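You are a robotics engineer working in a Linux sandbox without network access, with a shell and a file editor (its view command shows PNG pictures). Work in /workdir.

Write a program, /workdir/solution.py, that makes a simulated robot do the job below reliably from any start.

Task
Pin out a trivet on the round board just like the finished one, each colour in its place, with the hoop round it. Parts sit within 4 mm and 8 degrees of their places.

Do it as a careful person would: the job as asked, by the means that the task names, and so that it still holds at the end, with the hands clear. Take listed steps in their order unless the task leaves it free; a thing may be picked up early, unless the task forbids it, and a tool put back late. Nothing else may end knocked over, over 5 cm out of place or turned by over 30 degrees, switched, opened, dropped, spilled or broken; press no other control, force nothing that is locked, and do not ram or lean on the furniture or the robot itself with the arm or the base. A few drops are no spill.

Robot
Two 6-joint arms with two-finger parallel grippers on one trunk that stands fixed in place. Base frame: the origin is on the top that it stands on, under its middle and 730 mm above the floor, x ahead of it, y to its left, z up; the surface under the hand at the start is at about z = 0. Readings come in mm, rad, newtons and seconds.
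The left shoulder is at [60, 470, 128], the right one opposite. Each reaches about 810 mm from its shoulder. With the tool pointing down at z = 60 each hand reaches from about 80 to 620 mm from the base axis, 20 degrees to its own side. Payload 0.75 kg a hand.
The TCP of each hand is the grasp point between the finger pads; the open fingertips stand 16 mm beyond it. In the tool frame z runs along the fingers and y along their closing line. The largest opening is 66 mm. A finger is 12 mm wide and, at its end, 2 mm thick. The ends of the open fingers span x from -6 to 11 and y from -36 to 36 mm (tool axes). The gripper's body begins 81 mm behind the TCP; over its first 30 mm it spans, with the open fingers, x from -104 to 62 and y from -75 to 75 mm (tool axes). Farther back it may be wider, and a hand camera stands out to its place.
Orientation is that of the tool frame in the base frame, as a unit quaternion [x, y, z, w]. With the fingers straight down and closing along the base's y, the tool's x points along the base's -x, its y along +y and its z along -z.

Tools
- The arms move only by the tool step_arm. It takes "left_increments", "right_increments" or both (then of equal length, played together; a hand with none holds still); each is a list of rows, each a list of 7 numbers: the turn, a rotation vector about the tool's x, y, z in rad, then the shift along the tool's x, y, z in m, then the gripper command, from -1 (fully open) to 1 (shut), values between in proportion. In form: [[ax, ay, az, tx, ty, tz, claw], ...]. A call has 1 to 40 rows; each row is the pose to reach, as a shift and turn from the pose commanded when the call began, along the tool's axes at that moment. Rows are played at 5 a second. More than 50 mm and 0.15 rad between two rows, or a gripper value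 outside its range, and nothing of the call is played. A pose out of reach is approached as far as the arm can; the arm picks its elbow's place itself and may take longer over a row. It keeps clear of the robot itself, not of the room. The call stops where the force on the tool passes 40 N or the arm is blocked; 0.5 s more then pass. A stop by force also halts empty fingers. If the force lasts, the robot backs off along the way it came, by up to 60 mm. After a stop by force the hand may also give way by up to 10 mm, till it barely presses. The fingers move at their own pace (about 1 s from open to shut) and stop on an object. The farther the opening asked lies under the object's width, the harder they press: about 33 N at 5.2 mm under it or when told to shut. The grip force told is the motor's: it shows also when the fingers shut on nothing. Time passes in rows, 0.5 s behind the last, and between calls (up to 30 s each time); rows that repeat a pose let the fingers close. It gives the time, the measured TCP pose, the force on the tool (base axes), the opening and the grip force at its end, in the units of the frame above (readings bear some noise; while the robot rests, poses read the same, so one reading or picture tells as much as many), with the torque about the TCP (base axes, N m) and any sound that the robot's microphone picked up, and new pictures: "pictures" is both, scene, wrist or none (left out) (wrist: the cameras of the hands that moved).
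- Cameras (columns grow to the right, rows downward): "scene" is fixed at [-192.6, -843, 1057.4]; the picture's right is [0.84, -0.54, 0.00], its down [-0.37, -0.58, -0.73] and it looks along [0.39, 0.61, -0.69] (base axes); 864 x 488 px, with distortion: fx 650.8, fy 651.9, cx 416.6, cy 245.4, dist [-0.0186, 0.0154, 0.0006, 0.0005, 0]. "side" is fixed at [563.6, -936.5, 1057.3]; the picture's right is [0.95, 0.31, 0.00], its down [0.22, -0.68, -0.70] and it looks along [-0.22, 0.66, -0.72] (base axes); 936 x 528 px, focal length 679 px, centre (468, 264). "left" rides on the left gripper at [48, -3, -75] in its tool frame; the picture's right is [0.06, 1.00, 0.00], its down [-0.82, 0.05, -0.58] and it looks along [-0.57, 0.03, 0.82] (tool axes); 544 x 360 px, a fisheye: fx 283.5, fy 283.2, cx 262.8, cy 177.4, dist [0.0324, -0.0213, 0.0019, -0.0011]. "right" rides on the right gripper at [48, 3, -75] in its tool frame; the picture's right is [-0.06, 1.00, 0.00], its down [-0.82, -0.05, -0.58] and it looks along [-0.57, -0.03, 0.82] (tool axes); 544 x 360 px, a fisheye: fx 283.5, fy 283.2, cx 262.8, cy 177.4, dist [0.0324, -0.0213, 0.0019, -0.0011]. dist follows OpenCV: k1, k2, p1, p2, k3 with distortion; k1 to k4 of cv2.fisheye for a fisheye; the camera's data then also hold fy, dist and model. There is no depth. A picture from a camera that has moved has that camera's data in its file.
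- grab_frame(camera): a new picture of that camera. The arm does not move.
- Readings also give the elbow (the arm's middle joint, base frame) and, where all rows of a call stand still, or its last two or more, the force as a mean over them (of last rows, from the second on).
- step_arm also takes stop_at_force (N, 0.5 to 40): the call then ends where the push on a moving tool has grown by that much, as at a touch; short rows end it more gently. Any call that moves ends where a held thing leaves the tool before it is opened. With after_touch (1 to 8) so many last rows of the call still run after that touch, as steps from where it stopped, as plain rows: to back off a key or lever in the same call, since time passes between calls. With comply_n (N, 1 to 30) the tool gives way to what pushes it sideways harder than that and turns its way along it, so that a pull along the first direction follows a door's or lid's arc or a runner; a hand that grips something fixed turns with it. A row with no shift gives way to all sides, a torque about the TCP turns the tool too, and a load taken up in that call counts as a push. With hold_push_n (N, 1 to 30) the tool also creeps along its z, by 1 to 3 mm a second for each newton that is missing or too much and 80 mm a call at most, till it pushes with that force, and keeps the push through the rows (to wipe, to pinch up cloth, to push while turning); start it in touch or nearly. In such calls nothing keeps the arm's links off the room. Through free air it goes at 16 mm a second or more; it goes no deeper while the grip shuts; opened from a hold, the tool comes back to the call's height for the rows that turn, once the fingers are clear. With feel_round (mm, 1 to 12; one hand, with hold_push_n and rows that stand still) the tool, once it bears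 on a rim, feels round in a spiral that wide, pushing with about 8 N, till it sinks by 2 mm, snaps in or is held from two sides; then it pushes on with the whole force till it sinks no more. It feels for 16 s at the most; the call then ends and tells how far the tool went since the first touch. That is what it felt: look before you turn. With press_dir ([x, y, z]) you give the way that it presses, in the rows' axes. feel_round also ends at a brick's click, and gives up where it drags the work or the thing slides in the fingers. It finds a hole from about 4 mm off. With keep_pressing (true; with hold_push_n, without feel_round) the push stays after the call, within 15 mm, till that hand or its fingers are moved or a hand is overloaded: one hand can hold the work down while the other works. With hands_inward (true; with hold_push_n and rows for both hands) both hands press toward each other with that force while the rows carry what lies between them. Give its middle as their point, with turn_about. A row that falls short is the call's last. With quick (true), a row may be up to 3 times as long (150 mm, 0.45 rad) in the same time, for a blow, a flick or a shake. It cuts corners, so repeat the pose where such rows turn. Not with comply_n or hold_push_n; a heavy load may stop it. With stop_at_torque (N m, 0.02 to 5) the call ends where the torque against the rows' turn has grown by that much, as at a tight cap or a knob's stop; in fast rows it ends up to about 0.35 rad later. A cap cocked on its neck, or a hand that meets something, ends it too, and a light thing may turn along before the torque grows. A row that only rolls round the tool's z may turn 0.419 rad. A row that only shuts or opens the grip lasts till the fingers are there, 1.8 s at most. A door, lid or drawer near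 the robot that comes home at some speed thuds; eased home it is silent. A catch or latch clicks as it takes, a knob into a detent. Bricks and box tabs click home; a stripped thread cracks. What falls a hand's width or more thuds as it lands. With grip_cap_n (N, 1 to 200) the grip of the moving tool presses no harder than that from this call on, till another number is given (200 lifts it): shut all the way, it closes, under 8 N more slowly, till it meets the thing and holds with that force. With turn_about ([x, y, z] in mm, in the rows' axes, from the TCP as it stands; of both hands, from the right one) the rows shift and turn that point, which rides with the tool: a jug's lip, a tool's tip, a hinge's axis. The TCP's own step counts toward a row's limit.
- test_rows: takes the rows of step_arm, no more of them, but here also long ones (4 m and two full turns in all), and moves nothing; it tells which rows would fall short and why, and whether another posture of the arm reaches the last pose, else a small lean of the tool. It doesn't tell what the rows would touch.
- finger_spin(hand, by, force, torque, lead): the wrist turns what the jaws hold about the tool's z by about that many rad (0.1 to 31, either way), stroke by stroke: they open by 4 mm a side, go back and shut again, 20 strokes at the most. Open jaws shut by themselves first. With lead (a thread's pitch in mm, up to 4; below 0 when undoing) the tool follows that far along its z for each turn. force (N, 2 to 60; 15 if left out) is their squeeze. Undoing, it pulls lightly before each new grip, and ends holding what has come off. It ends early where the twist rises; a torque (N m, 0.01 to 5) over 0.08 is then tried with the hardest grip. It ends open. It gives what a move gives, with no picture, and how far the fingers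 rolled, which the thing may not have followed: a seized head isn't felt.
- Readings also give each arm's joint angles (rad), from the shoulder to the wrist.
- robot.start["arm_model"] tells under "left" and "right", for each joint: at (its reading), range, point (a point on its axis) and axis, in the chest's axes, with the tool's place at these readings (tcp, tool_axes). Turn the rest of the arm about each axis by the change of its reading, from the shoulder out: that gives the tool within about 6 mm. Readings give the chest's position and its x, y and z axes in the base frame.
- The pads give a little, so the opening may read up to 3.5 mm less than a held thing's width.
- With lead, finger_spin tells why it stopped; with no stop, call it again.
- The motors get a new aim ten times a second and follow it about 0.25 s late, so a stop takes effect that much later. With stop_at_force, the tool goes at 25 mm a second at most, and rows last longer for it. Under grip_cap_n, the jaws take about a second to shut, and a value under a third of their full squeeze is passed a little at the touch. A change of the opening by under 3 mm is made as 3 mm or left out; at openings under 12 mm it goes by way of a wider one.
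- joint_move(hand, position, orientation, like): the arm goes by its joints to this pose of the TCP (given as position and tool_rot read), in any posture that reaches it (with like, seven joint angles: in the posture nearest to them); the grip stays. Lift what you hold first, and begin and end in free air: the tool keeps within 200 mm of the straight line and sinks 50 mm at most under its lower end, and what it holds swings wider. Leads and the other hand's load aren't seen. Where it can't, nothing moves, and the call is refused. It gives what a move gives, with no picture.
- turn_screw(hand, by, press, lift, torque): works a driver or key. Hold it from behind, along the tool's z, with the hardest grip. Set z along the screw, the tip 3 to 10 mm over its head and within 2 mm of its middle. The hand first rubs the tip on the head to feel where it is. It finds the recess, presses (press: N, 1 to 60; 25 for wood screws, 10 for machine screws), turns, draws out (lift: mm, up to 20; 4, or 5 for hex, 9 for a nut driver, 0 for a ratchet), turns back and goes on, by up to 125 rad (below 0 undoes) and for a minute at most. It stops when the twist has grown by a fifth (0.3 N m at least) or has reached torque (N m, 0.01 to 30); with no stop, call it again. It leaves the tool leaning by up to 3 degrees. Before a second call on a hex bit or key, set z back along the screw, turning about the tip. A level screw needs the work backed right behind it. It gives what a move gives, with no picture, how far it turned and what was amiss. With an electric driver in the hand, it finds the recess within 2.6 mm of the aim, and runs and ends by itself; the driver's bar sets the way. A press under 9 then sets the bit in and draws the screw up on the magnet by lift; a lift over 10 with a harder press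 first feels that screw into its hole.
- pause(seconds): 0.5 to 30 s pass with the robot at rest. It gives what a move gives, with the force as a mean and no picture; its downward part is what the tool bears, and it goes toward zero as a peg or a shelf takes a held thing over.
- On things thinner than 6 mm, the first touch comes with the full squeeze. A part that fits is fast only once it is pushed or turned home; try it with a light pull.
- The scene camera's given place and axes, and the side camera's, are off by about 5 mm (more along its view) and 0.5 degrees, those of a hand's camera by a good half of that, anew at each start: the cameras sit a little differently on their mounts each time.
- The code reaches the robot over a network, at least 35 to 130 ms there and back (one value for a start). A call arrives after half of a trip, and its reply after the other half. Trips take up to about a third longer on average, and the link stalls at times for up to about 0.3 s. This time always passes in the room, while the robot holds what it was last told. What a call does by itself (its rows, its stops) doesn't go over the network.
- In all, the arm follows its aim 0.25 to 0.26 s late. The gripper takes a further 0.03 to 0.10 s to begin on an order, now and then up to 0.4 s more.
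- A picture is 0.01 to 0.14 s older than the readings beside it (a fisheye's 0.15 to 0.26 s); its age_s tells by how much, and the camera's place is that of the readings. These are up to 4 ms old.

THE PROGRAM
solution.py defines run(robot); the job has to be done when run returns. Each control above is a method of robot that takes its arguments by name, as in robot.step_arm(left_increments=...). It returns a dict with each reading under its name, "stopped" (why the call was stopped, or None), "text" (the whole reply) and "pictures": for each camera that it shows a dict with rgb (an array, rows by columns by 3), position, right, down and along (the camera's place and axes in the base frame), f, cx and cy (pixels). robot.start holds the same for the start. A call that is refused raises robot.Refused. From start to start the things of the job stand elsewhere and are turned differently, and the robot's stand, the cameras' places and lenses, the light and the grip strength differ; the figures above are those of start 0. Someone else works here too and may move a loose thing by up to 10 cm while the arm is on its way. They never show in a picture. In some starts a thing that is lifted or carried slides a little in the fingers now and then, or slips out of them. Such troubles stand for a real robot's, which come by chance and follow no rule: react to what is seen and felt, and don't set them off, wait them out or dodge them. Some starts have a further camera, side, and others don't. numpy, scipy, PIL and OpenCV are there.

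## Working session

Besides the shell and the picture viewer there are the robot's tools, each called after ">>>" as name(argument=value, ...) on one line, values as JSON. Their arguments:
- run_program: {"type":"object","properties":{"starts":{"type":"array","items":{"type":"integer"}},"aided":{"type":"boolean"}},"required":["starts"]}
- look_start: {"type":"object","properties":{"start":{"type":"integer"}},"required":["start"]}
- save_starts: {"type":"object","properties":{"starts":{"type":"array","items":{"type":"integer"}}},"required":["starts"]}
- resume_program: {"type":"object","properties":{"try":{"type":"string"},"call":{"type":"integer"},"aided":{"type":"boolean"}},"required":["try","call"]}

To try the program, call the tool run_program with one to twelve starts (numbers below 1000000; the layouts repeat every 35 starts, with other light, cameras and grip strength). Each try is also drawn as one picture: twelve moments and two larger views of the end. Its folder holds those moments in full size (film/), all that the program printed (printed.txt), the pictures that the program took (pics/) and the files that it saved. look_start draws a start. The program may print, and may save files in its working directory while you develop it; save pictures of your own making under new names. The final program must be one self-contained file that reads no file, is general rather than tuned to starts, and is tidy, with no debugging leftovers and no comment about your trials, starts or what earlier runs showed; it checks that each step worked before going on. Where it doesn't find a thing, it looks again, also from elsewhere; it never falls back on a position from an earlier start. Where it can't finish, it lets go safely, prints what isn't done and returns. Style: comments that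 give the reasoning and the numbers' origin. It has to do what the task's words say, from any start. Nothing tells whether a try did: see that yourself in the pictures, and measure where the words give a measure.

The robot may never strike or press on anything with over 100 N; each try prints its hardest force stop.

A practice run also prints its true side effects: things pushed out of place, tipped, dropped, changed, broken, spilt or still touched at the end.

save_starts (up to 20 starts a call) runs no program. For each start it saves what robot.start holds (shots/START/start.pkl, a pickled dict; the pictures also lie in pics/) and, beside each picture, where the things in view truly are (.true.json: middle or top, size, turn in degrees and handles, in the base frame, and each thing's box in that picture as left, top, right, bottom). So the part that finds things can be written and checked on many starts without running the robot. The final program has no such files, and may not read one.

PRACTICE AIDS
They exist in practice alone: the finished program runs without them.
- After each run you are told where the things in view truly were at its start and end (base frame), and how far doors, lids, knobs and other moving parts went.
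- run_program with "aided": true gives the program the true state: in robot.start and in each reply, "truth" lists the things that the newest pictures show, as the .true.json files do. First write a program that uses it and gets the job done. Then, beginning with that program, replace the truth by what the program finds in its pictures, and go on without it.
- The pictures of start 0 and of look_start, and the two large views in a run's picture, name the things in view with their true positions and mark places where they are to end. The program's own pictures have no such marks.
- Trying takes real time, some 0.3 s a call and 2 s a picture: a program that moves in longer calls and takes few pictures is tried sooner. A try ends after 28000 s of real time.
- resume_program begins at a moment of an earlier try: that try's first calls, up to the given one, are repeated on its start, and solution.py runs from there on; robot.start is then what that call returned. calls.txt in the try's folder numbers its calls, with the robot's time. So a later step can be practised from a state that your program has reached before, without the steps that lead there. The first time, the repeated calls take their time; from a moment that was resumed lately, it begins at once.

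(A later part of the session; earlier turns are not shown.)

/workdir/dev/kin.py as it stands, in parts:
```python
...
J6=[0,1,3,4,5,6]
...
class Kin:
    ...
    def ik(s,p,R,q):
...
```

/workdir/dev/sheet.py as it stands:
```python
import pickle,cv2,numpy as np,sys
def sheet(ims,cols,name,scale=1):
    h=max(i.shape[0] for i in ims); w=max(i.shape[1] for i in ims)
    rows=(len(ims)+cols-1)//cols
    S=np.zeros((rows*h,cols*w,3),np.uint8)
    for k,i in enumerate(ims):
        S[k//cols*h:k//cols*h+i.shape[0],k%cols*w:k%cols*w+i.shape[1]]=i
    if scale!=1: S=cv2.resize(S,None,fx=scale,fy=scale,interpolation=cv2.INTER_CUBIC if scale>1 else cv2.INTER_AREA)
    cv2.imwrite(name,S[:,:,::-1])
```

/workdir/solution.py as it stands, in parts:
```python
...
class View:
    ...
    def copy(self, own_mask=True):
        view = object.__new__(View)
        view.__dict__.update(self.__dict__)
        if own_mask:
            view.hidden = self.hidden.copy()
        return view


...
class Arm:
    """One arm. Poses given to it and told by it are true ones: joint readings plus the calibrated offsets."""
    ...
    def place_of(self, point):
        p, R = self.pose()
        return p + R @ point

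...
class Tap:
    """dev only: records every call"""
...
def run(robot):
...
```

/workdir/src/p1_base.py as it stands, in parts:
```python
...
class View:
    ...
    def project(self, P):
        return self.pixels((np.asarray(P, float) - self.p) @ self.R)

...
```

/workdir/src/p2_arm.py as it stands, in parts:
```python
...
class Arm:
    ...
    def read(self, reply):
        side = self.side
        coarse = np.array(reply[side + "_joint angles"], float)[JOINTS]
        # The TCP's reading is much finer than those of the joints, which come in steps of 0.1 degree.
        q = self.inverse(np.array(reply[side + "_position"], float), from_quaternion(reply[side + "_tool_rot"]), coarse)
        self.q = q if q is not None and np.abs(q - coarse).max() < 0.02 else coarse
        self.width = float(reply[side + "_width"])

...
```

```bash
cd /workdir; head -85 runs/007_start0/printed.txt | tail -78 | cut -c1-170; cat > dev/lib.py <<'E'
import sys,pickle,time,glob,json,os; sys.path.insert(0,'/workdir/dev')
from sheet import sheet
for f in sorted(glob.glob('/workdir/src/p[1-9]*.py')): exec(compile(open(f).read(),f,'exec'))
np.set_printoptions(precision=2,suppress=True,linewidth=200)
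def mkview(d):
    v=object.__new__(View); v.__dict__.update(d); v.rgb=v.rgb.astype(np.float32); return v
def crop(v,P,size=200,k=2,im=None):
    im=v.rgb if im is None else im
    u=v.project(P); M=np.array([[k,0,size*k/2-k*u[0]],[0,k,size*k/2-k*u[1]]])
    return np.clip(cv2.warpAffine(im,M,(size*k,size*k),flags=cv2.INTER_CUBIC),0,255).astype(np.uint8)
E
cat > dev/t1.py <<'E'
exec(open('dev/lib.py').read())
log,notes=pickle.load(open('runs/007_start0/log.pkl','rb'))
N=[n for n in notes if n[1] in('held','rest','placed','touch')]
print([(i,n[1],n[2].get('name','')[:7]) for i,n in enumerate(N)][::5])
sheet([N[i][2]['view']['rgb'] for i in (0,2,3,5,7,8,10,27,28,45,48,49)],3,'dev/a.png')
E
python dev/t1.py
```

```text
right 10 0.52 [289.87  30.24  19.97] -0.63 [ 1.02  0.05  0.13 -6.25 -0.13 -1.4 ] [ 46.22   2.17 -77.28] err [ 1.72 -0.98 -4.  ]
right 12 0.51 [291.49  31.13  19.  ] -0.91 [ 0.89  0.33 -0.16 -6.2  -0.12 -1.27] [ 46.01   2.56 -76.88] err [ 1.27  2.23 -0.29]
left 14 0.48 [286.42  33.46  18.87] -0.33 [-0.76  0.62 -1.48  3.46 -1.19 -0.71] [ 48.4   -1.78 -74.76] err [  0.21 -13.52   0.3 ]
left 15 0.46 [287.04  33.17  18.75] -0.40 [-0.87  0.46 -1.06  3.22 -1.27 -0.85] [ 46.81  -2.91 -75.12] err [-0.07  1.91 -2.23]
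left 11 0.46 [284.01  34.85  18.54] -0.14 [-0.58 -0.22 -0.15  3.14 -1.71 -0.31] [ 47.1   -3.52 -74.53] err [-3.14  1.96 -0.78]
left 13 0.45 [282.29  35.65  18.46] 0.04 [-0.52 -0.52  0.26  3.22 -1.84 -0.1 ] [ 46.91  -4.05 -74.37] err [-1.06  1.78  1.5 ]
left 12 0.45 [281.63  36.13  18.59] 0.05 [-0.65 -0.5   0.27  3.35 -1.71 -0.29] [ 46.53  -5.03 -74.59] err [ 0.65  2.94 -3.95]
left 13 0.44 [281.05  36.5   18.86] 0.08 [-0.63 -0.64  0.42  3.35 -1.77 -0.24] [ 46.6   -5.15 -74.66] err [-1.27 -0.44 -1.62]
left 11 0.44 [281.44  36.3   19.1 ] 0.05 [-0.63 -0.55  0.31  3.33 -1.73 -0.28] [ 46.51  -4.91 -74.85] err [ 1.15 -0.49 -1.39]
left 14 0.43 [281.51  36.32  18.83] 0.02 [-0.65 -0.55  0.31  3.33 -1.73 -0.32] [ 46.61  -4.86 -74.62] err [ 0.56 -0.06 -0.48]
touch [ 4.11  2.39  3.02  2.21  1.08  0.91  0.4   0.    0.    0.   -0.01 -0.01] [4.1, -6.9, 5.6]
red rosette truth [222. 256.  25.] seen [222.62 253.55  30.18] 60 0.30
  seen [222.4  253.54  29.18] 60 0.35
  at [-0.29  0.57 -0.45]
  width 54.8 hold [ 3.49 -0.21  9.55] ([222.0, 255.0, 25.0], 0)
  hold [ 2.15 -0.79  9.63] [-0.12  0.03 -0.99] 46 0.39 [222.14 250.53  88.93] ([221.0, 253.0, 85.0], 3) 54.8
  hold [ 2.24 -0.84  9.39] [-0.13  0.03 -0.99] 46 0.31 [231.64  66.03  60.88] ([233.0, 69.0, 57.0], 4) 54.8
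  shift [-0.36 -0.07  0.47] 9 now [ 0.8   0.66 38.58]
  hold [ 2.14 -0.92  9.31] [-0.14  0.03 -0.99] 45 0.44 [231.08  65.33  47.77] ([232.0, 68.0, 43.0], 2) 54.8
  shift [-0.25 -0.08  0.81] 9 now [ 0.08  0.07 25.12]
  down 15 [-0.68  0.39 14.07] [-3.5, 9.2, 0.0]
  hold [ 2.19 -0.85  9.25] [-0.14  0.03 -0.99] 43 0.39 [230.32  65.68  36.77] ([231.0, 68.0, 32.0], 1) 54.8
  down 8 [-0.29 -0.05  8.87] [-5.7, 13.5, 2.1]
  hold [ 2.21 -0.91  9.05] [-0.15  0.03 -0.99] 43 0.37 [230.65  65.19  31.77] ([231.0, 68.0, 27.0], 1) 54.8
  released ([231.0, 69.0, 21.0], 0) [231.27  65.3   18.83]
  placed ([231.0, 69.0, 21.0], 0)
black rosette truth [310. 212.  25.] seen [312.59 210.87  29.91] 60 0.46
  seen [313.42 210.76  29.52] 60 0.52
  at [-0.06 -0.04  0.29]
  width 54.0 hold [ 3.21 -0.68 10.69] ([310.0, 212.0, 25.0], 0)
  hold [ 2.53 -0.98 10.28] [-0.16 -0.04 -0.99] 43 0.49 [310.8  210.46  89.67] ([308.0, 212.0, 85.0], 2) 54.0
  hold [ 2.61 -0.96 10.04] [-0.17 -0.04 -0.98] 43 0.42 [332.78  65.5   62.25] ([331.0, 67.0, 58.0], 3) 54.0
  shift [-0.79  0.79  0.02] 8 now [ 1.98 -0.68 40.4 ]
  hold [ 2.6  -0.99  9.95] [-0.18 -0.04 -0.98] 44 0.39 [332.25  65.93  46.64] ([330.0, 67.0, 42.0], 1) 54.0
  shift [-0.4   0.55  1.2 ] 7 now [ 1.    0.07 23.61]
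  down 15 [ 1.08  0.52 15.4 ] [-8.2, 10.6, 1.5]
  hold [ 2.52 -1.02 10.13] [-0.18 -0.05 -0.98] 44 0.41 [332.29  66.26  38.27] ([330.0, 68.0, 33.0], 1) 54.0
  down 8 [0.68 0.6  7.26] [-7.9, 10.9, -0.6]
  hold [ 2.42 -0.98 10.48] [-0.17 -0.05 -0.98] 43 0.40 [331.89  66.16  29.8 ] ([330.0, 68.0, 25.0], 1) 54.0
  released ([330.0, 68.0, 21.0], 0) [331.73  65.34  18.83]
  placed ([330.0, 68.0, 21.0], 0)
cream rosette truth [222. 344.  25.] seen [222.94 341.9   26.46] 49 0.96
  seen [221.66 341.96  32.39] 50 0.76
  at [-0.36 -0.49 -1.23]
  width 54.0 hold [ 2.98 -1.06  8.65] ([222.0, 343.0, 25.0], 0)
  hold [ 1.55 -0.97 10.49] [-0.14 -0.03 -0.99] 42 0.45 [221.32 340.32  88.15] ([221.0, 342.0, 83.0], 5) 54.0
  hold [ 1.71 -0.99 10.27] [-0.12  0.   -0.99] 43 0.44 [282.73 -20.59  58.14] ([284.0, -19.0, 52.0], 3) 54.0
  shift [-1.42  1.26  0.71] 3 now [ 2.74 -0.25 35.61]
  hold [ 1.77 -1.   10.1 ] [-0.14  0.   -0.99] 43 0.35 [281.51 -19.87  47.86] ([283.0, -17.0, 42.0], 2) 54.0
  shift [-1.34  0.84  0.89] 3 now [ 1.37  0.95 25.14]
  down 15 [ 2.42 -0.52 23.02] [-2.8, 9.2, 13.3]
  hold [-0.01  0.3   8.18] [-0.31 -0.09 -0.95] 33 0.97 [284.5  -21.32  47.94] ([284.0, -19.0, 41.0], 21) 54.0
  down 8 [ 2.68 -2.07 17.69] [-2.0, 8.1, 21.3]
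  hold [ 1.69 -2.31  1.56] [-0.35 -0.18 -0.92] 10 0.71 [281.01 -23.31  48.86] ([283.0, -20.0, 38.0], 45) 54.0
  released ([284.0, -20.0, 39.0], 44) [281.54 -21.68  18.83]
  placed ([284.0, -20.0, 39.0], 44)
striped rosette truth [398. 344.  25.] seen [399.69 340.11  26.04] 57 0.78
  seen [400.76 340.83  28.07] 58 0.49
  at [ 0.18 -0.22  0.01]
  width 54.8 hold [ 3.8  -0.43 10.21] ([398.0, 343.0, 25.0], 0)
  hold [ 3.05 -1.02  8.8 ] [-0.16 -0.05 -0.99] 42 0.56 [398.19 339.94  90.57] ([396.0, 343.0, 86.0], 2) 54.8
  hold [ 3.68 -0.72  7.02] [-0.2  -0.01 -0.98] 44 0.82 [283.17  37.72  65.26] ([284.0, 39.0, 60.0], 3) 54.8
  shift [-0.81  0.8   0.59] 2 now [ 2.49  0.68 42.84]
  hold [ 3.62 -0.79  7.28] [-0.19 -0.03 -0.98] 42 1.12 [281.25  39.4   46.75] ([281.0, 41.0, 42.0], 2) 54.8
  shift [-0.76  0.51  0.97] 4 now [ 0.52  2.74 23.95]
  down 15 [-0.73  2.42 14.56] [-5.1, 9.3, 1.2]
  hold [ 3.44 -1.07  7.53] [-0.17 -0.04 -0.98] 42 0.99 [279.9   38.72  37.13] ([280.0, 41.0, 32.0], 3) 54.8
  down 8 [-0.58  1.91  7.44] [-6.3, 9.8, 0.0]
  hold [ 2.92 -1.03  8.87] [-0.14 -0.04 -0.99] 43 0.92 [280.44  37.63  28.74] ([280.0, 40.0, 25.0], 3) 54.8
  released ([280.0, 40.0, 21.0], 0) [281.51  36.32  18.83]
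  placed ([280.0, 40.0, 21.0], 0)
green bead truth [ 256. -270.    8.] seen [ 253.33 -276.     15.29] 60 0.36
  seen [ 254.35 -276.38   12.77] 60 0.35
  at [-1.32 -1.79 -2.4 ]
  width 17.2 hold [-0.25  0.95  8.36] ([257.0, -272.0, 8.0], 0)
  hold [0.34 0.37 7.83] [-0.1  -0.02 -0.99] 28 0.09 [ 256.13 -275.47   93.85] ([259.0, -270.0, 88.0], 4) 17.2
  hold [1.69 0.86 6.99] [-0.12 -0.01 -0.99] 27 0.45 [204.53  35.32  65.93] ([209.0, 41.0, 57.0], 4) 17.2
  shift [-0.1  -0.23  1.53] 4 now [-0.18 -0.55 38.08]
[(0, 'touch', ''), (5, 'held', 'red ros'), (10, 'rest', 'black r'), (15, 'held', 'black r'), (20, 'rest', 'cream r'), (25, 'held', 'cream r'), (30, 'held', 'striped'), (35, 'held', 'striped'), (40, 'held', 'green b'), (45, 'placed', 'green b'), (50, 'held', 'cream b')]
```

View /workdir/dev/a.png

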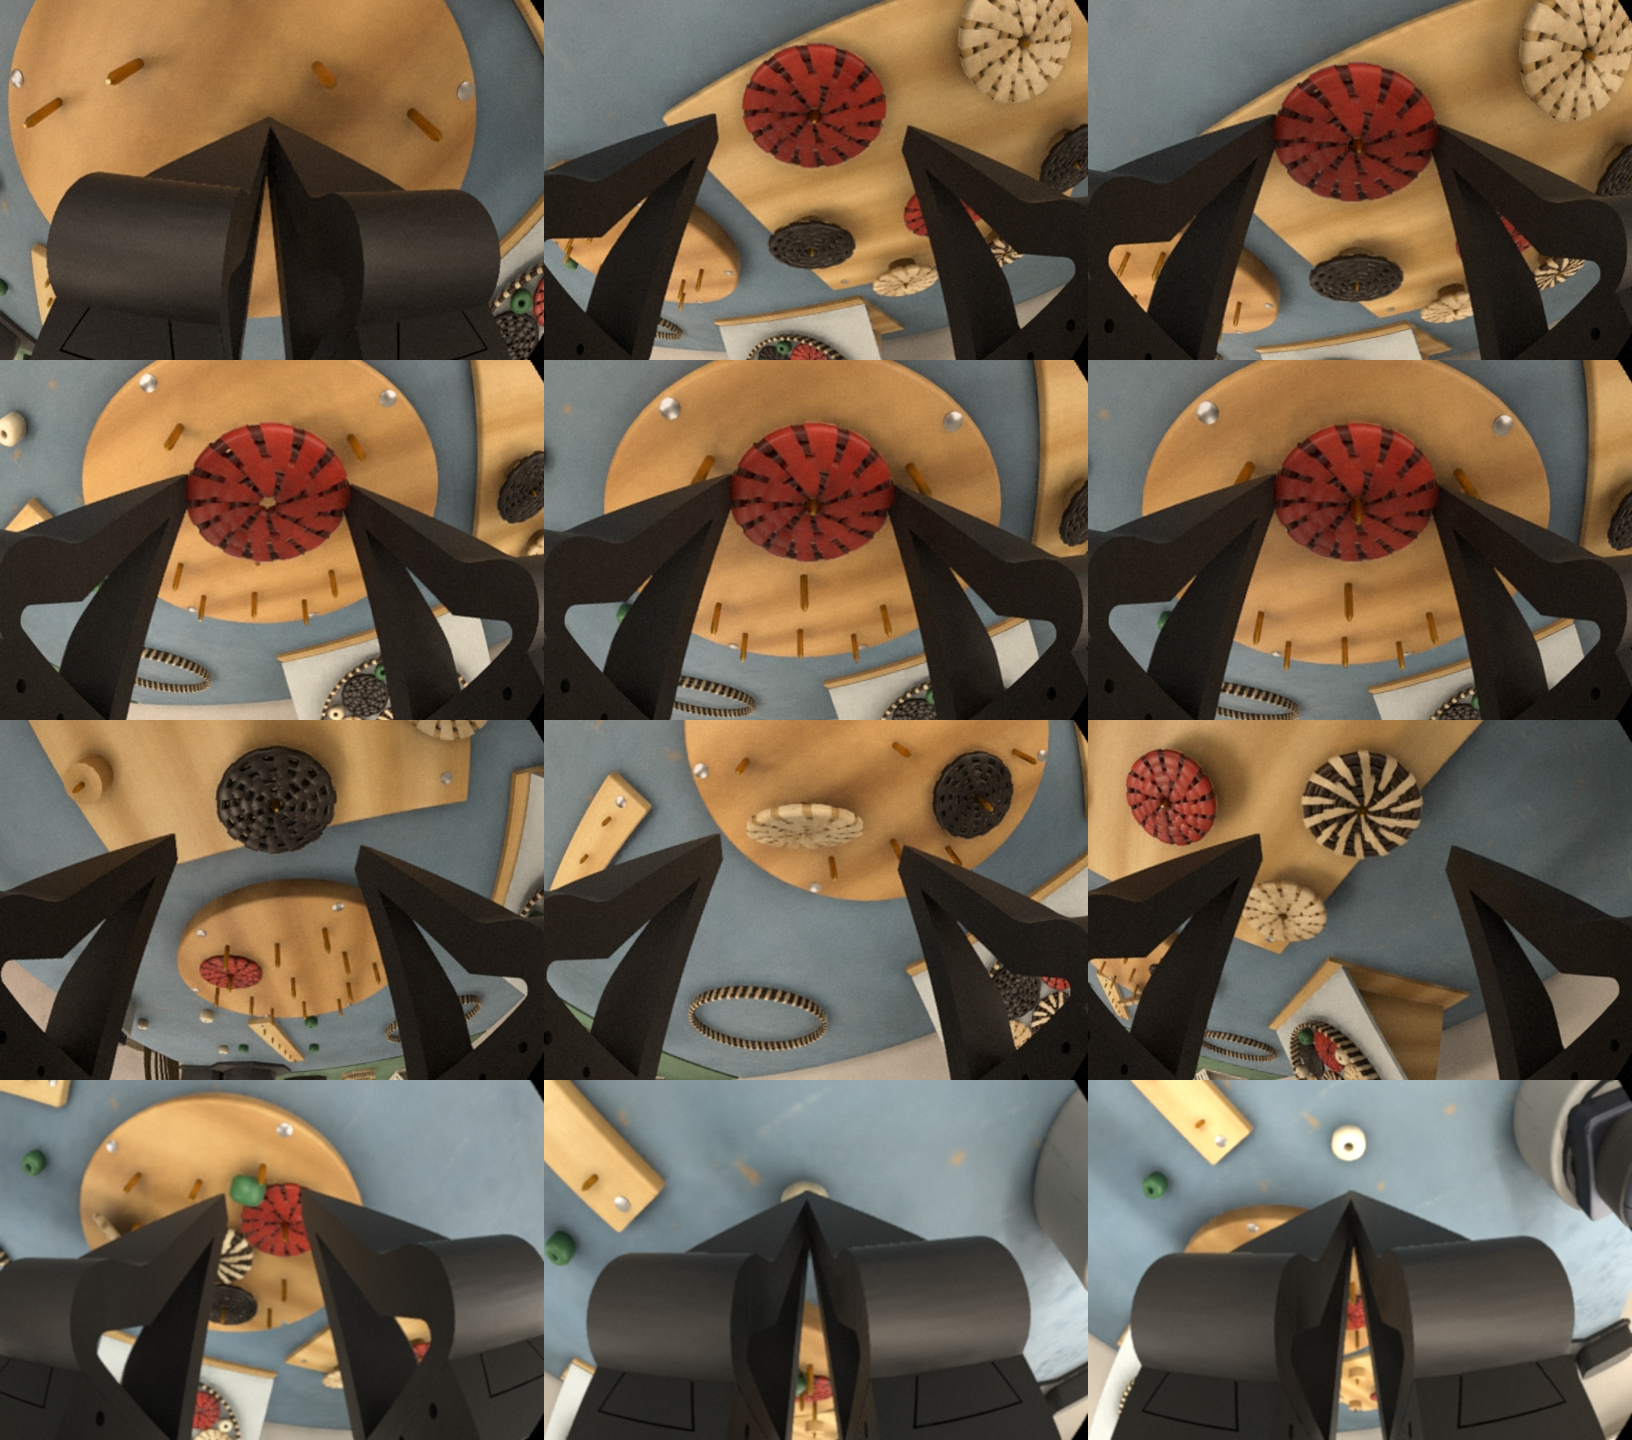

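```bash
cd /workdir; cat > dev/replay.py <<'E'
import pickle,numpy as np
class Done(BaseException): pass
class Fake:
    class Refused(Exception): pass
    def __init__(s,path,check=True):
        s.log,s.notes=pickle.load(open(path,'rb')); s.start=s.log[0][2]; s.i=0; s.check=check; s.off=None
    def __getattr__(s,n):
        def call(**kw):
            s.i+=1
            if s.i>=len(s.log): raise Done('end of log')
            m,k0,r=s.log[s.i]
            if m!=n or set(k0)!=set(kw): raise Done(f'diverged at {s.i}: {n} {list(kw)} vs {m} {list(k0)}')
            for k in kw:
                if 'incr' in k and s.off is None and (len(kw[k])!=len(k0[k]) or np.abs(np.array(kw[k])-k0[k]).max()>1e-3): s.off=s.i; print('rows differ from call',s.i)
            if 'refused' in r: raise s.Refused(r['refused'])
            return r
        return call
E
cat > dev/t1.py <<'E'
import sys,io,contextlib; sys.path.insert(0,'dev')
from replay import *
exec(open('solution.py').read())
Tap.save=lambda s:None
f=Fake('runs/007_start0/log.pkl'); old=Arm.nudge; out=[]
def nudge(s,point,goal,**kw):
    a0=s.aim.copy(); q0=s.q.copy(); p0=s.place_of(point); r=old(s,point,goal,**kw)
    out.append(f"{f.i} {s.side[0]} want {goal-p0} err {s.place_of(point)-goal} daim {np.round((s.aim-a0)*1e3)[:3]} dq {np.round((s.q-q0)*1e3)} lag {np.round((s.aim-s.q)*1e3)}"); return r
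Arm.nudge=nudge
with contextlib.redirect_stdout(io.StringIO()): run(f)
np.set_printoptions(precision=1)
print('\n'.join(out[14:75]))
E
python dev/t1.py
```

```text
45 l want [ -0.02   0.01 -15.74] err [-0.72  1.36 -0.38] daim [  0.  74. -14.] dq [ -0.  73. -14.  -0.   2.  -0.] lag [ 1.  8. -9.  3. -0. -4.]
46 l want [ 0.72 -1.36 -0.62] err [-0.29  0.57 -0.45] daim [ 0.  7. -6.] dq [-1.  6. -3.  1. -3. -1.] lag [  2.   9. -12.   2.   2.  -2.]
48 l want [-0.58  0.08 14.38] err [ 1.26 -2.53  2.03] daim [  2. -86.  26.] dq [  3. -69.   9.   0.   2.   5.] lag [ -1. -12.  10.   5.  -4.  -6.]
52 l want [ -0.8   -0.66 -13.58] err [ 0.19  0.96 -1.21] daim [  2.  38. -23.] dq [ 1. 38. -6.  1. -2. -5.] lag [ 2.  3. -8.  6. -4. -0.]
53 l want [-0.19 -0.96  1.21] err [ 0.94 -0.58  0.32] daim [ -0. -22.  -2.] dq [ 0. -1. -4. -1. -1.  0.] lag [  2. -19.  -6.   7.  -4.  -1.]
54 l want [-0.94  0.58 -0.32] err [ 0.5   0.37 -0.62] daim [ 0. -0. 17.] dq [ 1.  1.  2. -1.  2.  3.] lag [  2. -20.  10.   7.  -6.  -4.]
55 l want [-0.5  -0.37  0.62] err [ 0.4   0.47 -0.52] daim [0. 1. 0.] dq [ 0. -1.  0. -0.  0.  0.] lag [  2. -19.   9.   7.  -6.  -4.]
56 l want [-0.4  -0.47  0.52] err [0.18 0.16 0.37] daim [  0.   0. -14.] dq [ 1. -1. -2.  0.  3.  2.] lag [  1. -18.  -3.   7.  -9.  -6.]
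58 l want [ -0.08  -0.07 -10.12] err [-0.68  0.39 -0.93] daim [ 0. 49. -7.] dq [ 1. 27. -2.  0. -5. -5.] lag [-0.  4. -7.  7. -5. -1.]
59 l want [ 0.68 -0.39 -6.07] err [-0.29 -0.05  0.87] daim [-3. 18. -7.] dq [-1. 15. -4.  2. -2. -3.] lag [ -2.   7. -10.   5.  -2.   1.]
61 l want [-0.42 -0.84 20.26] err [ 0.36 -1.04 -4.63] daim [  2. -73.  23.] dq [  1. -40.   7.   1.  -2.   8.] lag [  1. -27.   9.   6.  -7.  -1.]
67 l want [ 0.41  1.26 -3.27] err [-0.79 -0.63  0.35] daim [-1.  8.  0.] dq [-1.  6.  3.  2. -5. -3.] lag [-6.  8.  6.  5. -1. -8.]
68 l want [ 0.79  0.63 -0.35] err [ 0.01  0.54 -1.06] daim [ -3.   1. -12.] dq [ -7.   6.  -3.   5.   5. -11.] lag [-2.  3. -3.  0. -6.  3.]
70 l want [  0.82  -0.66 -14.33] err [ 0.03  0.43 -0.  ] daim [  0.  50. -15.] dq [ -1.  48. -11.  -0.  -4.   9.] lag [-2.  5. -6.  1. -2. -5.]
71 l want [-0.03 -0.43 -1.  ] err [-0.06 -0.04  0.29] daim [ 3.  4. -2.] dq [ 2.  2. -0. -2. -2. -1.] lag [-1.  7. -8.  3.  0. -4.]
73 l want [-0.63  0.33 13.32] err [-0.53 -0.31 -1.37] daim [  0. -66.  26.] dq [ -1. -41.  12.   6.   2.  -4.] lag [ -1. -19.   9.  -1.  -3.  -1.]
77 l want [ -0.48   0.68 -15.4 ] err [ 0.15 -0.73 -0.37] daim [  0.  35. -21.] dq [-1. 37. -8.  3. -1. -5.] lag [-0. -0. -1.  7. -6. -4.]
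78 l want [-0.15  0.73  0.37] err [-0.67  0.08 -0.68] daim [ -4. -23.  17.] dq [ 0. -2.  4. -0. -0.  0.] lag [ -5. -22.  11.   7.  -5.  -4.]
79 l want [ 0.67 -0.08  0.68] err [-0.57  0.08 -0.48] daim [  0.  -1. -15.] dq [-0. -0. -1. -0.  1. -0.] lag [ -4. -22.  -3.   7.  -6.  -4.]
80 l want [ 0.57 -0.08  0.48] err [-0.08 -0.2  -0.3 ] daim [-0.  0. -1.] dq [ 0.  1. -3. -2.  2.  3.] lag [ -5. -24.  -1.  10.  -7.  -7.]
82 l want [ 0.5  -0.07 -8.61] err [-0.42  0.52  0.4 ] daim [ 1. 45. -7.] dq [-2. 18. -1.  4. -4. -9.] lag [-2.  4. -7.  6. -3.  2.]
83 l want [ 0.42 -0.52 -7.4 ] err [-0.82  0.6  -0.74] daim [ 0. 20. -4.] dq [-0. 20. -6.  1.  2.  3.] lag [-2.  3. -5.  4. -5. -2.]
85 l want [-1.1  -0.14 21.51] err [ 0.51 -0.74 -3.02] daim [  4. -72.  26.] dq [  2. -43.   8.  -1.   5.   0.] lag [  0. -29.  18.   5. -10.  -2.]
91 l want [-0.57 -0.28 -2.24] err [ 0.54 -0.16  0.53] daim [  1.  14. -17.] dq [ 2. 11. -1. -0. -3. -4.] lag [ 1.  9. -6. -1. -0.  2.]
93 l want [-1.82  0.22 -9.6 ] err [-1.23  0.76 -0.45] daim [ 5. 59. -9.] dq [ 6. 57. -7. -1.  2. -0.] lag [-0. 10. -9. -0. -3.  2.]
94 l want [ 1.23 -0.76 -0.55] err [ 0.89 -0.78 -0.42] daim [ 0. 10. -6.] dq [-2. 16. -9.  2. -3. -3.] lag [ 2.  5. -6. -2.  1.  5.]
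95 l want [-0.89  0.78  0.42] err [ 1.02 -0.83  2.16] daim [  0. -29.  19.] dq [  4. -17.   4.  -7.   0.  12.] lag [-3. -8.  9.  5.  0. -7.]
96 l want [-1.02  0.83 -2.16] err [-0.9   0.54 -1.28] daim [ 0. 30.  1.] dq [-1. 14.  3.  2.  0. -3.] lag [-2.  9.  8.  3.  0. -4.]
97 l want [ 0.9  -0.54  1.28] err [-0.23 -0.52  0.86] daim [  0. -25. -16.] dq [ 1. -9. -2.  2.  1. -1.] lag [-3. -8. -6.  1. -1. -3.]
98 l want [ 0.23  0.52 -0.86] err [-0.36 -0.49 -1.23] daim [-2. 26. -1.] dq [-3. 13. -2.  4. -1. -3.] lag [-3.  6. -5. -3.  0. -1.]
100 l want [-0.78 -0.73 15.34] err [-0.53 -0.42  1.96] daim [   1. -126.   38.] dq [   8. -119.   27.    1.    2.    1.] lag [-3. -3.  7. -2. -2.  1.]
104 l want [ -2.74   0.25 -10.61] err [ 3.05 -1.18  0.48] daim [  3.  28. -19.] dq [  0.  20.  -2.  -0. -10.   7.] lag [ 2.  5.  1. 10. -6. -1.]
105 l want [-3.05  1.18 -0.48] err [ 2.18 -0.03  0.24] daim [  2. -26.  23.] dq [ 1. -1.  1.  0.  5.  2.] lag [  4. -20.  23.   9. -12.  -3.]
106 l want [-2.18  0.03 -0.24] err [2.09 0.05 0.27] daim [1. 2. 4.] dq [-0. -2.  3.  1. -3. -3.] lag [  6. -16.  23.   8.  -9.  -1.]
107 l want [-2.09 -0.05 -0.27] err [1.99 0.15 0.27] daim [ 1. -1.  3.] dq [ 0. -0.  1. -0. -0.  0.] lag [  7. -17.  26.   8.  -8.  -1.]
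108 l want [-1.99 -0.15 -0.27] err [1.58 0.45 0.16] daim [ 1. -0.  0.] dq [ 1. -1.  3. -0. -1.  1.] lag [  7. -15.  23.   8.  -7.  -1.]
110 l want [ -1.37  -0.95 -10.14] err [ 2.42 -0.52  8.02] daim [  1.  45. -22.] dq [ 0.  9. -8. -3. -0. -1.] lag [ 8. 20.  9. 11. -6. -1.]
111 l want [ -2.42   0.52 -15.02] err [ 2.68 -2.07  9.69] daim [ 1. 31. -5.] dq [  1.  18. -14.   0.   5.   5.] lag [  9.  33.  19.  11. -12.  -6.]
113 l want [ 0.98 -0.56 25.26] err [ -3.09   5.73 -25.53] daim [ -3. -51.  29.] dq [ -3. -17.  31.   7. -10.   8.] lag [  5. -26.  16.   6.  -1. -11.]
119 l want [ 0.58  1.12 -3.36] err [0.06 0.53 0.95] daim [ -6.   7. -14.] dq [ -6.   7.  -1.   2.  -2. -12.] lag [-3.  7. -9. -7. -0.  8.]
121 l want [  1.01   0.19 -13.92] err [-1.47 -0.24 -1.01] daim [ -1.  49. -12.] dq [  0.  50. -11.   1.   1.   5.] lag [-4.  6. -9. -8. -1.  3.]
122 l want [1.47 0.24 0.01] err [ 0.18 -0.22  0.01] daim [-0.  3. -4.] dq [-2.  3. -5.  1. -0. -4.] lag [-3.  6. -8. -8. -1.  6.]
124 l want [-0.76  0.43 13.68] err [ 1.06 -0.5  -0.37] daim [  0. -68.  25.] dq [  0. -43.   9.  -1.   1.   1.] lag [ -3. -19.  10.  -8.  -4.   2.]
128 l want [ -2.49   1.82 -17.84] err [-0.34 -0.67 -1.05] daim [ 3. 35.  0.] dq [ 5. 38.  1. -3. -5.  4.] lag [ -1.   2.   7.  12.  -3. -10.]
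129 l want [0.34 0.67 1.05] err [-1.5  -0.08 -1.33] daim [ -4. -25.   2.] dq [ 0.  0.  0.  4.  4. -2.] lag [ -5. -22.   9.   8.  -8.  -8.]
130 l want [1.5  0.08 1.33] err [-0.46 -2.15  0.93] daim [ -1.   2. -17.] dq [-1. -0. -8.  3.  1. -3.] lag [ -5. -21.  -1.   5.  -9.  -5.]
131 l want [ 0.46  2.15 -0.93] err [ 0.54 -0.12 -0.41] daim [-3.  0. 20.] dq [-3. -0.  5. -2. -1.  1.] lag [ -5. -20.  14.   7.  -8.  -6.]
132 l want [-0.54  0.12  0.41] err [ 0.53  0.08 -0.41] daim [ 3. -0.  2.] dq [-0. -1.  1. -0. -0.  2.] lag [ -2. -20.  15.   8.  -8.  -8.]
134 l want [-0.52 -0.24 -8.95] err [-0.73 -0.08 -0.44] daim [  0.  44. -20.] dq [ 2. 21. -3.  3. -4. -1.] lag [-3.  3. -3.  5. -4. -7.]
135 l want [ 0.73  0.08 -6.56] err [-0.58 -0.59 -0.56] daim [-4. 17. -6.] dq [  0.  20. -10.   0.   4.  -1.] lag [-7. -0.  1.  5. -8. -6.]
137 l want [ 5.14 -0.22 21.84] err [ 0.2   1.81 -3.73] daim [  0. -70.  21.] dq [-10. -41.   6.  -3.   4.   1.] lag [ -5. -28.  15.   4.  -8.  -1.]
144 r want [-0.27 -1.25 -2.37] err [0.24 0.01 0.59] daim [-2.  8.  0.] dq [-2.  5.  2. -2. -1.  8.] lag [  1.  15.   2. -14.   2.   8.]
146 r want [  0.77  -0.39 -18.11] err [1.41 0.76 0.73] daim [ -3.  87. -37.] dq [  1.  87. -26. -12.  -1.  12.] lag [-3. 14. -9. -2.  3. -3.]
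147 r want [-1.41 -0.76 -1.73] err [-1.8  -0.34 -1.51] daim [ 7.  4. 17.] dq [ 3.  7.  5.  5. -0. -4.] lag [ 1. 11.  2. -7.  3.  1.]
148 r want [1.8  0.34 1.51] err [1.37 1.46 2.11] daim [ -7. -24. -17.] dq [-3. -7. -7. -2.  1. -1.] lag [-3. -5. -8. -5.  2.  2.]
149 r want [-1.37 -1.46 -2.11] err [-0.7 -1.  -1.4] daim [ 0. 26. 18.] dq [-1.  7.  7.  1. -2.  2.] lag [-2. 13.  3. -6.  4.  0.]
150 r want [0.7 1.  1.4] err [1.12 1.19 2.57] daim [  0. -24. -16.] dq [ -1. -12.  -3.   3.  -0.  -2.] lag [ -1.   0. -10.  -8.   5.   2.]
151 r want [-1.12 -1.19 -2.57] err [-1.32 -1.79 -2.4 ] daim [ 0. 29. 16.] dq [-0. 14.  5. -1.  1. -1.] lag [-1. 15.  1. -7.  4.  4.]
153 r want [ 1.97  2.35 17.91] err [ 0.14 -0.68 -0.22] daim [  0. -94.  15.] dq [ -5. -77.  13.   6.   1.  -7.] lag [  4.  -6.   1. -14.   4.  12.]
157 r want [  0.18   0.55 -13.08] err [0.49 2.37 3.25] daim [  0.  36. -28.] dq [  0.  22.  -4.  -1. -16.   1.] lag [  1.  19. -10.   6.   1.   1.]
158 r want [-0.49 -2.37 -3.25] err [0.97 2.87 2.74] daim [ 0.  2. 22.] dq [-1.  3. -3.  0.  0. -1.] lag [ 2. 18. 15.  6.  1.  1.]
```

```bash
cd /workdir; cat > dev/t2.py <<'E'
import sys,pickle; sys.path.insert(0,'dev')
from kin import *
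np.set_printoptions(precision=1,suppress=True,linewidth=200)
L=pickle.load(open(f'runs/005_start0/log.pkl','rb')); h='left'; K=Kin(L[0][2],h); q0=None; out=[]
for tag,kw,r in L[1:]:
    if kw['h']!=h: continue
    q=K.ik(np.array(r[h+'_position']),Rot.from_quat(r[h+'_tool_rot']).as_matrix(),np.array(r[h+'_joint angles'])[J6])
    if tag in('j0','j1','j3','j4'): out.append(f"{tag} dq {np.round((q-q0)*1e3).astype(int)} lag {np.round((kw['qc']-q)*1e3).astype(int)}")
    q0=q
n=len(out)//2
for a,b in zip(out[:n],out[n:]): print(a.ljust(62),b)
E
python dev/t2.py
```

```text
j0 dq [ 4  3 -3  0  0 -3] lag [ 0  3 -7 11 -3 -9]              j3 dq [ 0  0  0  6  4 -1] lag [-3  0  4 11 -2 -7]
j0 dq [ 4  2 -2  1  2 -3] lag [ 0  0 -5 10 -5 -6]              j3 dq [ 0  1 -1  1  2 -1] lag [-3 -1  4 13 -4 -6]
j0 dq [ 5 -1  1 -2 -2  4] lag [ -2   1  -7  12  -3 -10]        j3 dq [0 0 1 0 0 0] lag [-3  0  4 17 -3 -6]
j0 dq [ 4  2 -2  1  2  0] lag [ -1  -1  -4  11  -5 -11]        j3 dq [-1 -1  4 10 -5 -3] lag [-2  0 -1 11  1 -3]
j0 dq [ 5  0 -1 -1  1 -1] lag [ -2  -1  -3  12  -5 -10]        j3 dq [ 0  0  0  1  1 -1] lag [-2  0 -1 13  0 -2]
j0 dq [ 0  0  1  6 -1 -8] lag [ 2  0 -4  6 -4 -2]              j3 dq [ 0 -1  3  6 -3  4] lag [-2  1 -3 11  3 -7]
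j0 dq [ 0 -1  2  1 -3 -1] lag [-2  1 -7  5 -1 -1]              j3 dq [-1  2 -3  3  4 -4] lag [-1 -1 -1  4 -1 -3]
j0 dq [-2  1 -2 -2  2  2] lag [-4  0 -5  7 -2 -3]              j3 dq [  1  -1   1 -10  -5   7] lag [ -2   0  -2  10   4 -10]
j0 dq [-4  0 -1  0  1  2] lag [-4  0 -4  7 -3 -5]              j3 dq [ 0  1 -2  0  3 -3] lag [-2 -1  0  6  0 -7]
j0 dq [-6  0  0  2  0 -7] lag [-2  0 -4  5 -3  2]              j3 dq [-1  0  1 -5  0  0] lag [-1 -1 -1  7  0 -7]
j0 dq [-1  1 -3 -2  3  3] lag [-5 -1 -1  7 -6 -1]              j3 dq [ 1 -1  2 -3 -1 -2] lag [-2  0 -2  6  2 -5]
j0 dq [-5  0  0  1  0 -1] lag [-4 -1 -1  6 -5  0]              j3 dq [0 0 0 0 0 0] lag [-2  0 -3  2  2 -5]
j0 dq [-3  0  0 -3 -1  3] lag [-6 -1 -1  9 -5 -3]              j3 dq [-1  0  0 -7  2 -2] lag [-2 -1 -2  5  0 -3]
j0 dq [-4  1 -1  0  1  1] lag [-5 -2  0  9 -5 -4]              j3 dq [  1   1   1 -10  -3   6] lag [-2 -1 -3 11  3 -9]
j0 dq [-5  0  0  1  0 -1] lag [-4 -2  0  8 -5 -3]              j3 dq [0 0 1 0 0 0] lag [-2 -1 -3  7  3 -9]
j0 dq [-4 -1  2 -3 -1  2] lag [-4 -1 -1 11 -4 -5]              j3 dq [ 0  0  0 -7  2  1] lag [ -3  -1  -3  10   2 -10]
j0 dq [0 0 0 0 0 0] lag [ 0 -1 -1 11 -5 -5]                    j3 dq [ 0  0  0  1  2 -1] lag [-3 -1 -3 13  0 -9]
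j0 dq [ 3  0  0  1 -1  2] lag [ 1 -1 -1 10 -3 -7]              j3 dq [-1  1 -2  1  5 -1] lag [-2 -1 -2 16 -5 -8]
j0 dq [ 5  0  0 -1  0  0] lag [ 0 -2 -1 10 -3 -7]              j3 dq [ 0 -2  3 12 -8 -3] lag [-2  0 -5  8  3 -5]
j0 dq [ 4  0 -1 -1  1  1] lag [ 0 -2  0 11 -4 -8]              j3 dq [-1  2 -3  3  5 -1] lag [-2 -1 -2  9 -2 -4]
j0 dq [ 5  0  1 -1 -1 -1] lag [-1 -2 -1 12 -4 -7]              j3 dq [0 0 0 0 0 0] lag [-2 -1 -2 13 -2 -4]
j0 dq [ 3  0  0 -1  0  1] lag [ 0 -2 -1 12 -3 -8]              j3 dq [ 0  1  0  8  0 -2] lag [-2 -2 -2  9 -2 -2]
j0 dq [ 5  1 -2  3  1 -3] lag [-1 -3  1  9 -5 -5]              j3 dq [0 0 0 0 0 0] lag [-2 -2 -2 13 -1 -2]
j0 dq [ 3 -1  1 -1  1  4] lag [ 0 -2  1 10 -5 -9]              j3 dq [ 0 -2  1  7 -1  3] lag [-3  0 -3 11  0 -5]
j1 dq [ 1  0  2 -1 -6 -1] lag [-1  2 -1 11  1 -8]              j4 dq [0 0 0 0 0 0] lag [-3  0 -3 11  4 -5]
j1 dq [0 1 0 0 0 0] lag [-1  5  0 11  1 -8]                    j4 dq [-1  0  0  3  3  0] lag [-2  0 -3  8  4 -5]
j1 dq [ 0  9 -1  0  4  1] lag [-1  0  0 11 -3 -8]              j4 dq [ 0  2 -1  0  4  1] lag [-2 -2 -2  8  4 -5]
j1 dq [ 0  0  1  0 -1  0] lag [-1  4  0 11 -2 -8]              j4 dq [ 0  0  0 -4 10  2] lag [-2 -2 -2 12 -2 -8]
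j1 dq [ 0  3  1  0 -4  0] lag [-1  5 -1 11  2 -8]              j4 dq [ 0  0  0  1  5 -1] lag [-2 -2 -1 11 -3 -7]
j1 dq [ 1  9 -1 -2  5  3] lag [ -2   0   0  13  -3 -11]        j4 dq [0 0 0 0 0 1] lag [-2 -2 -1 11  1 -8]
j1 dq [0 0 2 1 3 0] lag [ -2  -3  -1  12  -6 -11]              j4 dq [0 0 0 0 0 0] lag [-2 -2 -2 11 -2 -8]
j1 dq [ 0  1 -2  0 -4 -7] lag [-2 -8  0 12 -3 -3]              j4 dq [0 0 0 0 0 0] lag [-2 -2 -2 11 -6 -8]
j1 dq [0 0 0 0 0 0] lag [ -2 -12   0  12  -3  -3]              j4 dq [-1  0  1  6 -4 -2] lag [-2 -2 -2  5 -6 -7]
j1 dq [0 0 0 0 0 0] lag [ -2 -16   1  12  -3  -3]              j4 dq [ 0  0 -1 -5 -6  3] lag [-2 -2 -1 11 -4 -9]
j1 dq [ 0  0  0  1  2 -1] lag [ -1 -20   1  10  -5  -2]        j4 dq [0 0 0 0 0 0] lag [-2 -2 -1 11 -8 -9]
j1 dq [ 1 -1 -1  1 -1  0] lag [ -2 -23   1  10  -4  -3]        j4 dq [  1   1  -1   0 -12  -6] lag [-3 -3  0 10  0 -3]
j1 dq [-1 -3  2  4 -1 -2] lag [ -1 -24   0   5  -3  -1]        j4 dq [0 0 0 0 0 0] lag [-3 -3  0 10 -4 -3]
j1 dq [ 1 -5  0  0  2  1] lag [ -2 -23   0   5  -5  -2]        j4 dq [0 0 0 0 0 0] lag [-3 -3 -1 10 -8 -4]
j1 dq [-1 -3  0  1  1 -1] lag [ -1 -24   0   4  -6  -1]        j4 dq [-1  0  0  4 -2 -3] lag [ -2  -3  -1   6 -10   0]
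j1 dq [  0 -10   1  -1  -7  -1] lag [ -1 -17  -1   5   1   0]  j4 dq [  0  -1   3  -4 -11  -1] lag [-1 -2 -3 10 -3  1]
j1 dq [ 0 -1  1 -1 -2  1] lag [ -2 -13  -2   6   3  -1]        j4 dq [0 0 0 0 0 0] lag [-1 -2 -3 10  1  1]
j1 dq [ 0  0 -2  1  6  0] lag [-1 -9  0  6 -3 -1]              j4 dq [-1  1 -1  2  3  1] lag [ 0 -2 -3  8  2  0]
j1 dq [0 0 0 0 0 0] lag [-2 -5  0  6 -3 -1]                    j4 dq [ 0  0 -1  1  2 -1] lag [ 0 -3 -2  6  3  1]
j1 dq [0 0 0 0 0 0] lag [-1 -1  0  6 -3 -1]                    j4 dq [ 1  0  0 -1  3  1] lag [-1 -3 -1  7  4  0]
j1 dq [1 0 0 0 0 1] lag [-2  3  0  6 -3 -2]                    j4 dq [ 1  0  0 -1  3  2] lag [-2 -3 -1  8  6 -2]
j1 dq [ 0  1  0  0 -1  0] lag [-2  6  0  6 -2 -2]              j4 dq [-1  1  0  1  4 -1] lag [-1 -4 -2  7  6 -1]
j1 dq [-1  3  1 -4 -1  1] lag [-1  7 -1 10 -1 -3]              j4 dq [ 1  0  0 -2  9  2] lag [-2 -3 -2 10  2 -3]
j1 dq [ 0  6  1  1  1 -1] lag [-1  5 -3  9 -2 -2]              j4 dq [ 0 -1  2  2 -2  2] lag [-2 -2 -4  8  7 -6]
```

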